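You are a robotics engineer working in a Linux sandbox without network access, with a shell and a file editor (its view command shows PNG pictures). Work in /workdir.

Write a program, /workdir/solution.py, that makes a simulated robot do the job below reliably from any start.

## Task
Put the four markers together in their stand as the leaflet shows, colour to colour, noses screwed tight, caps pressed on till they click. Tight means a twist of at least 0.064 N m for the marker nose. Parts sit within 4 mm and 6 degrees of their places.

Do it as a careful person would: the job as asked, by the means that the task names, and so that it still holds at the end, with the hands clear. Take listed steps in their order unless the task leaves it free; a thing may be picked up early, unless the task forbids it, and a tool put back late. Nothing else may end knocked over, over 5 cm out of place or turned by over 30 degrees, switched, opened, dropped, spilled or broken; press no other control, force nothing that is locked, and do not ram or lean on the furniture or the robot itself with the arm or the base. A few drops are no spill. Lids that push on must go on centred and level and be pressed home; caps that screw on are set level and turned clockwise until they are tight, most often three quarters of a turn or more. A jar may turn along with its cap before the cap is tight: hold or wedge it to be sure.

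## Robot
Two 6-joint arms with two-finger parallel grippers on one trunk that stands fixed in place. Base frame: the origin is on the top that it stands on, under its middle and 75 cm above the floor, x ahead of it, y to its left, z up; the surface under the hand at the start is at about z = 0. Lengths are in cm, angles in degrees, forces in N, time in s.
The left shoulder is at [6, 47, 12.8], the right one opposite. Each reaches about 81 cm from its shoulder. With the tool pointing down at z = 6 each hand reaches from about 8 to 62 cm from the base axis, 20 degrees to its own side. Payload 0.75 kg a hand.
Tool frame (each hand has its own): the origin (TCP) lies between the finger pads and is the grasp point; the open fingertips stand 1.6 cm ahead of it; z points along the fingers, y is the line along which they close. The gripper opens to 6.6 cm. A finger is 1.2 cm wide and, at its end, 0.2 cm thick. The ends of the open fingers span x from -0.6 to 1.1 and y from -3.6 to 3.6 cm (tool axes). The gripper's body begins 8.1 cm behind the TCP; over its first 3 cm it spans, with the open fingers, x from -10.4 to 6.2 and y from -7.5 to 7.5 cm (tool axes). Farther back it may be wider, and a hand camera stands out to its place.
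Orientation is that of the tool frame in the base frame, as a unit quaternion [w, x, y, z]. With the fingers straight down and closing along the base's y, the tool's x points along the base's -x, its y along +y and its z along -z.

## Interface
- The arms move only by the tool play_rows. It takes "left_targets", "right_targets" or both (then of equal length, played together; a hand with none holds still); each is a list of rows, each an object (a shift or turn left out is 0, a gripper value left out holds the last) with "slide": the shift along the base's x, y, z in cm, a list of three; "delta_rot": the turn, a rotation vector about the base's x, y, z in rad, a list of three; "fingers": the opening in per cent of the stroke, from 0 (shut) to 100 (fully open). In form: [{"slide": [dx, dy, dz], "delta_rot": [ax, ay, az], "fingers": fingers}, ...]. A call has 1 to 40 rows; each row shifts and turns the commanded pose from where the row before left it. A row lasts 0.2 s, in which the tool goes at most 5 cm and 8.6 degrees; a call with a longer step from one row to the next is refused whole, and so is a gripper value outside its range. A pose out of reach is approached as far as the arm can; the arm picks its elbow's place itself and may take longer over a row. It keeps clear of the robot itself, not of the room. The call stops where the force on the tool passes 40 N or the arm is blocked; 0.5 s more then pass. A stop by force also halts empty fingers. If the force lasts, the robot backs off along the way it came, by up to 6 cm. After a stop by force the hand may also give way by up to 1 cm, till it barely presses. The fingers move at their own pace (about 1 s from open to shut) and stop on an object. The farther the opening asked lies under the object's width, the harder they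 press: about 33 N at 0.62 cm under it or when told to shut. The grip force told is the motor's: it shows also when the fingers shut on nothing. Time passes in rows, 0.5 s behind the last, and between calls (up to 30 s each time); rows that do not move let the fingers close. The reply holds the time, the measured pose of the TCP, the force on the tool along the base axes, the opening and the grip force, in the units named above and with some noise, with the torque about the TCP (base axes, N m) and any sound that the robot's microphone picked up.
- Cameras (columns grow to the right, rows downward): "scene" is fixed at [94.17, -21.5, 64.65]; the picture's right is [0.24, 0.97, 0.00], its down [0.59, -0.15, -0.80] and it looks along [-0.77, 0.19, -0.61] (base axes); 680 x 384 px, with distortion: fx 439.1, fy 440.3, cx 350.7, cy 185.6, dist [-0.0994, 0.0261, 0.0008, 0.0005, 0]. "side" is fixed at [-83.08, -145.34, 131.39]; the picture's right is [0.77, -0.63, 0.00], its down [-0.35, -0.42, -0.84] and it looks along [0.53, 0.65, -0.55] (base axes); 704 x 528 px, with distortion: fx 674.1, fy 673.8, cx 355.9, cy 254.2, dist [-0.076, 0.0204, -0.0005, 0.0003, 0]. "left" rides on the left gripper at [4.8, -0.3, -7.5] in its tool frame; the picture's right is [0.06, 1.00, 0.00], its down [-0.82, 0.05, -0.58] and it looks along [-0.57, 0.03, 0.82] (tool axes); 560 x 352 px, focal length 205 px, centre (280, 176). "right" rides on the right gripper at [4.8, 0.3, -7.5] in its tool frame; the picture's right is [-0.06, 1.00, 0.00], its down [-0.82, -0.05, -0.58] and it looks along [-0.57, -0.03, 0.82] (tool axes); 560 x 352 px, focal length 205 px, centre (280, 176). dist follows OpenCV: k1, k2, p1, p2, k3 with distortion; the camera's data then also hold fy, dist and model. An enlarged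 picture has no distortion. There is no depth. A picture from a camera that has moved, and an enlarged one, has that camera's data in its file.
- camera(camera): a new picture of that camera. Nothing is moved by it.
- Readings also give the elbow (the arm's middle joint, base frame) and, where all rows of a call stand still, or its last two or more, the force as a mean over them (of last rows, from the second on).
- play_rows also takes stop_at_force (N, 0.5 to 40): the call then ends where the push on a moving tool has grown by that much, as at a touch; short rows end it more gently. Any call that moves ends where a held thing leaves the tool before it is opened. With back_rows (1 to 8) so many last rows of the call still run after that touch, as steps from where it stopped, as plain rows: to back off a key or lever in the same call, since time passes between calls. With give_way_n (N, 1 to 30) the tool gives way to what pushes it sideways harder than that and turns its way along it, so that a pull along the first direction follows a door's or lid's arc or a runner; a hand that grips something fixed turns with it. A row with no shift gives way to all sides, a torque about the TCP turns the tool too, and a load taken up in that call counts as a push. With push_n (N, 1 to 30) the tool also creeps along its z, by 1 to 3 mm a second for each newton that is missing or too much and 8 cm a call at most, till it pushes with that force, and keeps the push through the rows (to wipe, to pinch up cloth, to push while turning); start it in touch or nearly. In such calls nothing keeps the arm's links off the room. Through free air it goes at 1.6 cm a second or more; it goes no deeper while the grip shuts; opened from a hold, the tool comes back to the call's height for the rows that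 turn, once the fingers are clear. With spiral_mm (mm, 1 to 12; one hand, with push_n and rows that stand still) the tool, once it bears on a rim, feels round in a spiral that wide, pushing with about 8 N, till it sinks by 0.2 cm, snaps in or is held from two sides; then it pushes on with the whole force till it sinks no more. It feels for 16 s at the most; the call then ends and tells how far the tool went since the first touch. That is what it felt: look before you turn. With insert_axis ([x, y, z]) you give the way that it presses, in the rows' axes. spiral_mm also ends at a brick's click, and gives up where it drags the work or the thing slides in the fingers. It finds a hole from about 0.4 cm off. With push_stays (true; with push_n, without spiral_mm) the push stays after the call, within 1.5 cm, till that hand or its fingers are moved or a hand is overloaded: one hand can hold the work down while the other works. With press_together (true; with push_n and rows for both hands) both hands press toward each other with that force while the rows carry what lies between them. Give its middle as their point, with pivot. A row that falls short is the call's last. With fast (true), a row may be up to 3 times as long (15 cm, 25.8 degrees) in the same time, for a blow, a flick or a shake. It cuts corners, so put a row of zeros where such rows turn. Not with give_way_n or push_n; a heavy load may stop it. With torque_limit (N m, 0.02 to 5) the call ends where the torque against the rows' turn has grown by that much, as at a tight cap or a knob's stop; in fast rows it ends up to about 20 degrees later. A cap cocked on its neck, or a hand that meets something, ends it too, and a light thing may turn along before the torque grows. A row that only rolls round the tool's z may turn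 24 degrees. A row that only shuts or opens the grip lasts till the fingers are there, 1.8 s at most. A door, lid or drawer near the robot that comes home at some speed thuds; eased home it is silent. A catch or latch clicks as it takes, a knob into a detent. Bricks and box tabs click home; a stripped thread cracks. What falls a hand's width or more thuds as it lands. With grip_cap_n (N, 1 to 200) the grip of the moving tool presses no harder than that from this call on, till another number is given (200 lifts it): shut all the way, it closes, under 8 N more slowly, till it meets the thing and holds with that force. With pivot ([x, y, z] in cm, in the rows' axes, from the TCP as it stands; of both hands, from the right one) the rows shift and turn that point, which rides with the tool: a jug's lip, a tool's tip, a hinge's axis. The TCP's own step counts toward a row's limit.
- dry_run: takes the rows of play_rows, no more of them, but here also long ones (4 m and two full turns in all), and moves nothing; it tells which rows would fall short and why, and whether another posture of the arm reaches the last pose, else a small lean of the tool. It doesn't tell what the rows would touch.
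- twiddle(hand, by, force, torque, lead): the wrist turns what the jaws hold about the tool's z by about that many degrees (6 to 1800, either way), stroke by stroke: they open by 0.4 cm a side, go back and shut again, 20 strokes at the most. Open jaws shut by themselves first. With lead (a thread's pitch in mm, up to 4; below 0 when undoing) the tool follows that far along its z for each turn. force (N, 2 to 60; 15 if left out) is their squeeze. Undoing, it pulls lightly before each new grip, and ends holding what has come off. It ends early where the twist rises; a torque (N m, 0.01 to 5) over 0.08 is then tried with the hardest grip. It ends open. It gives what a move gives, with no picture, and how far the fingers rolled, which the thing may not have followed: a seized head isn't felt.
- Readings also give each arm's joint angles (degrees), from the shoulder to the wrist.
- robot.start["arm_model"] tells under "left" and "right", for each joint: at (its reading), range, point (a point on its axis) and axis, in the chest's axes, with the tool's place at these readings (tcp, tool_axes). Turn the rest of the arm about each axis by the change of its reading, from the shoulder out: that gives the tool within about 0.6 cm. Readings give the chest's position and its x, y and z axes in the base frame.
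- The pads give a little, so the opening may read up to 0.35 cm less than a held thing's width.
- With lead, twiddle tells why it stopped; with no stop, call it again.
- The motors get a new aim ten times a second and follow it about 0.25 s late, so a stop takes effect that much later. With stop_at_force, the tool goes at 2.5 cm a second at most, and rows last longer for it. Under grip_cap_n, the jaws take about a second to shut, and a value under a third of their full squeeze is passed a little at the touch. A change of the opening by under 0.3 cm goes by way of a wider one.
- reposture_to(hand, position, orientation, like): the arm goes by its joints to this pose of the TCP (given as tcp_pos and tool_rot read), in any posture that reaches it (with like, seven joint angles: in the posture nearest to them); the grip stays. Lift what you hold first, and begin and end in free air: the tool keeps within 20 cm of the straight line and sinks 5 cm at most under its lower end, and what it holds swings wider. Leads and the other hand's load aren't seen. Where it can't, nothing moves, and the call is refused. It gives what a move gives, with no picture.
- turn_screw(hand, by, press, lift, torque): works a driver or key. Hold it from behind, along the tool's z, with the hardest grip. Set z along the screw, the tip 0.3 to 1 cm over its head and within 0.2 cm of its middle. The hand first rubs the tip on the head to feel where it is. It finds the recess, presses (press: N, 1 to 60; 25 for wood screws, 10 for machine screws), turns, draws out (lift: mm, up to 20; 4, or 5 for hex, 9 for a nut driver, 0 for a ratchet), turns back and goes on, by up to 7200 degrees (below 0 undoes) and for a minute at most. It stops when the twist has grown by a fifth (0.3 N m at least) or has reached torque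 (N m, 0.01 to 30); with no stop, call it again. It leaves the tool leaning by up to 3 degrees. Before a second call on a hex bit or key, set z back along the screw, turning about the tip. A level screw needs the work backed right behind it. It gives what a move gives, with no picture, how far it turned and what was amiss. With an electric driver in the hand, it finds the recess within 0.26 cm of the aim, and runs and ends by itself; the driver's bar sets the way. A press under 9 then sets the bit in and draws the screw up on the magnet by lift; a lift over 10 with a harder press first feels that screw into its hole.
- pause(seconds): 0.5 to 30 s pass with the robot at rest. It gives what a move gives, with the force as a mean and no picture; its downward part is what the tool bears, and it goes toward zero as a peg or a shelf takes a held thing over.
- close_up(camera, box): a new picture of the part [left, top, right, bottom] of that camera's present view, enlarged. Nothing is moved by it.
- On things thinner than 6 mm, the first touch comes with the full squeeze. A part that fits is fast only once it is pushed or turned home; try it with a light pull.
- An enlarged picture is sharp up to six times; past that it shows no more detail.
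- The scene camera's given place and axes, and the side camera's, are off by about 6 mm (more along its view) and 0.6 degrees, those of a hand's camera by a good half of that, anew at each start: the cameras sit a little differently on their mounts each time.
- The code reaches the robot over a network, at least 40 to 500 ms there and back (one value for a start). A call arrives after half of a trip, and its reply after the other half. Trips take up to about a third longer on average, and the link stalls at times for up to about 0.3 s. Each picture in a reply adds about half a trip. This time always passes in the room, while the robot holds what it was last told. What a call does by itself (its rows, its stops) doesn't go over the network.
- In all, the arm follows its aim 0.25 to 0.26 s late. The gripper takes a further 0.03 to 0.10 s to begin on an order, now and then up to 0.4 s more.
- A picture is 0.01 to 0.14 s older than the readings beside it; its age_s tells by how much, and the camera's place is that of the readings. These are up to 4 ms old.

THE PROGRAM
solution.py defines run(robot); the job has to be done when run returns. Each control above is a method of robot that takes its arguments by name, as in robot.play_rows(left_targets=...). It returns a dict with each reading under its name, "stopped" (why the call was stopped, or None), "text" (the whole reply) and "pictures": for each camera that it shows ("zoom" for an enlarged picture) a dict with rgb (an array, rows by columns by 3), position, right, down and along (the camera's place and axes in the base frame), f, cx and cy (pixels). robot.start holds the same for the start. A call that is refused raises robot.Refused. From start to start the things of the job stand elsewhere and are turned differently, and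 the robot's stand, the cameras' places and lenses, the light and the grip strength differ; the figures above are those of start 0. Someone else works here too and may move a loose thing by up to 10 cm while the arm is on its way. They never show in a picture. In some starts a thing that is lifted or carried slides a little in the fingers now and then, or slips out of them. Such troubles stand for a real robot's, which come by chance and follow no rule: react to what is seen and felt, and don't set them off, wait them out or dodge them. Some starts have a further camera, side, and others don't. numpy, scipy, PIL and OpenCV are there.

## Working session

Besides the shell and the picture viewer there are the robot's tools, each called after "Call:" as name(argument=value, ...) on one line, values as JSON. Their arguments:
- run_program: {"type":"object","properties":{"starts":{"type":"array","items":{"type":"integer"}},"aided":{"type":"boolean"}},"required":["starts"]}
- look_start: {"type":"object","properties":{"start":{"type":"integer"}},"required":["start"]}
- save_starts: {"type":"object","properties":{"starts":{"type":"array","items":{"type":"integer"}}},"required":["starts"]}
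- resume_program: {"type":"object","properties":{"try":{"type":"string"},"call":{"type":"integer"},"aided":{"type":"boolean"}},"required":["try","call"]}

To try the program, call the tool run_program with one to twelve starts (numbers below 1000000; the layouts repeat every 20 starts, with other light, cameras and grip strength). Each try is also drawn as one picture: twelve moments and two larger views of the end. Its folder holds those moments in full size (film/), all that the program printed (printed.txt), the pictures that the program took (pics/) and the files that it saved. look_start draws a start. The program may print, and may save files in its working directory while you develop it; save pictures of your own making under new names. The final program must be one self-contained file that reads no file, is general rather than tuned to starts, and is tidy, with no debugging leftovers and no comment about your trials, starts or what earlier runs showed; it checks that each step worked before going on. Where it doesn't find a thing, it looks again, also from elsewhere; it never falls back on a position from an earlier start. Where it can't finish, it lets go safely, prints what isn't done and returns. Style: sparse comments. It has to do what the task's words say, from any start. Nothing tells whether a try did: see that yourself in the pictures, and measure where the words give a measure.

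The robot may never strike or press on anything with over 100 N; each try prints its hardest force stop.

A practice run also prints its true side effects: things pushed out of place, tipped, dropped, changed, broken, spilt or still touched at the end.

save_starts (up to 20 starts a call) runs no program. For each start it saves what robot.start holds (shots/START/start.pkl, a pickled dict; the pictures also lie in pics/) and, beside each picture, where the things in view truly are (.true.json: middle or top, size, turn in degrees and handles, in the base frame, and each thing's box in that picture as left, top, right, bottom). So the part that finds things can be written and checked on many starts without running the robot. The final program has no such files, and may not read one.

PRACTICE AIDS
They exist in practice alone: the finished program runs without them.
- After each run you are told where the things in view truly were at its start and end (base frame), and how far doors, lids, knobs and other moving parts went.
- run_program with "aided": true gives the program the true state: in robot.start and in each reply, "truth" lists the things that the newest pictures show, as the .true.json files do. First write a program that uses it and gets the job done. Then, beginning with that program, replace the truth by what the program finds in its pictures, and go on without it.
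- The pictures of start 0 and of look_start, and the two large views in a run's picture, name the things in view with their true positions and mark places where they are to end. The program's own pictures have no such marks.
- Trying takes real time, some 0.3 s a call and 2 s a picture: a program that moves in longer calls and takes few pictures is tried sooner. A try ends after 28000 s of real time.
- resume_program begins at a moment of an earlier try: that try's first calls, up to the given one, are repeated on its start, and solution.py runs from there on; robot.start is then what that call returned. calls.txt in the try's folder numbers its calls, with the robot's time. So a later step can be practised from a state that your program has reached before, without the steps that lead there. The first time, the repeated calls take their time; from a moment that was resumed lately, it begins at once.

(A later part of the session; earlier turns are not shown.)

View /workdir/tmp/m.png

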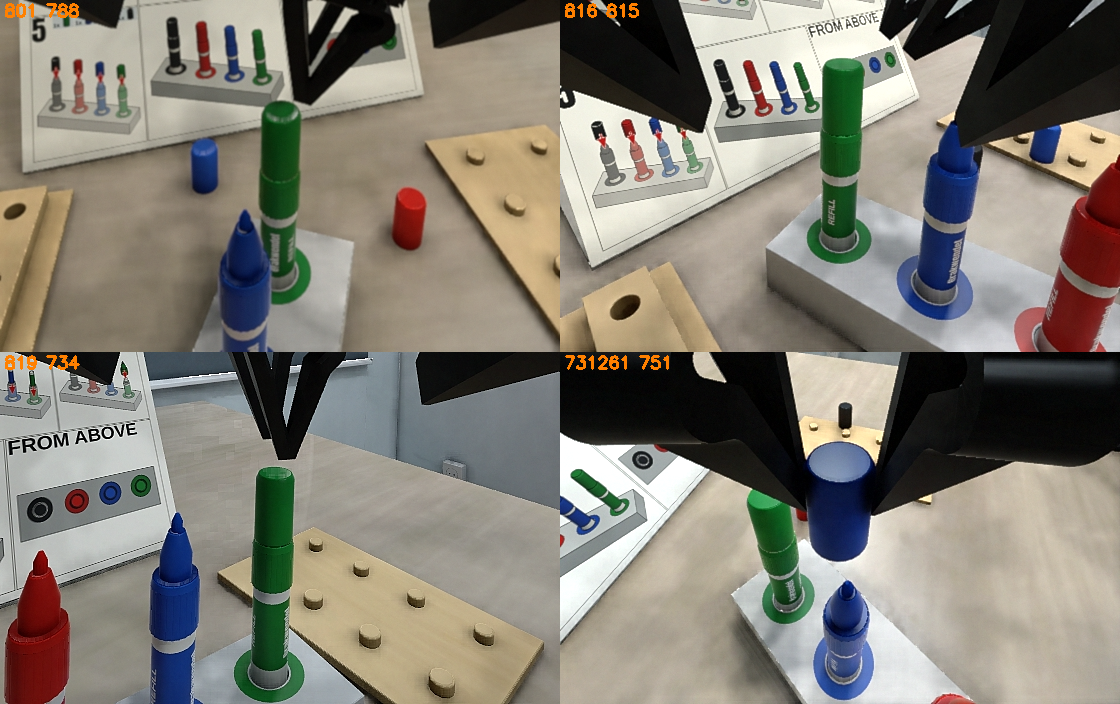

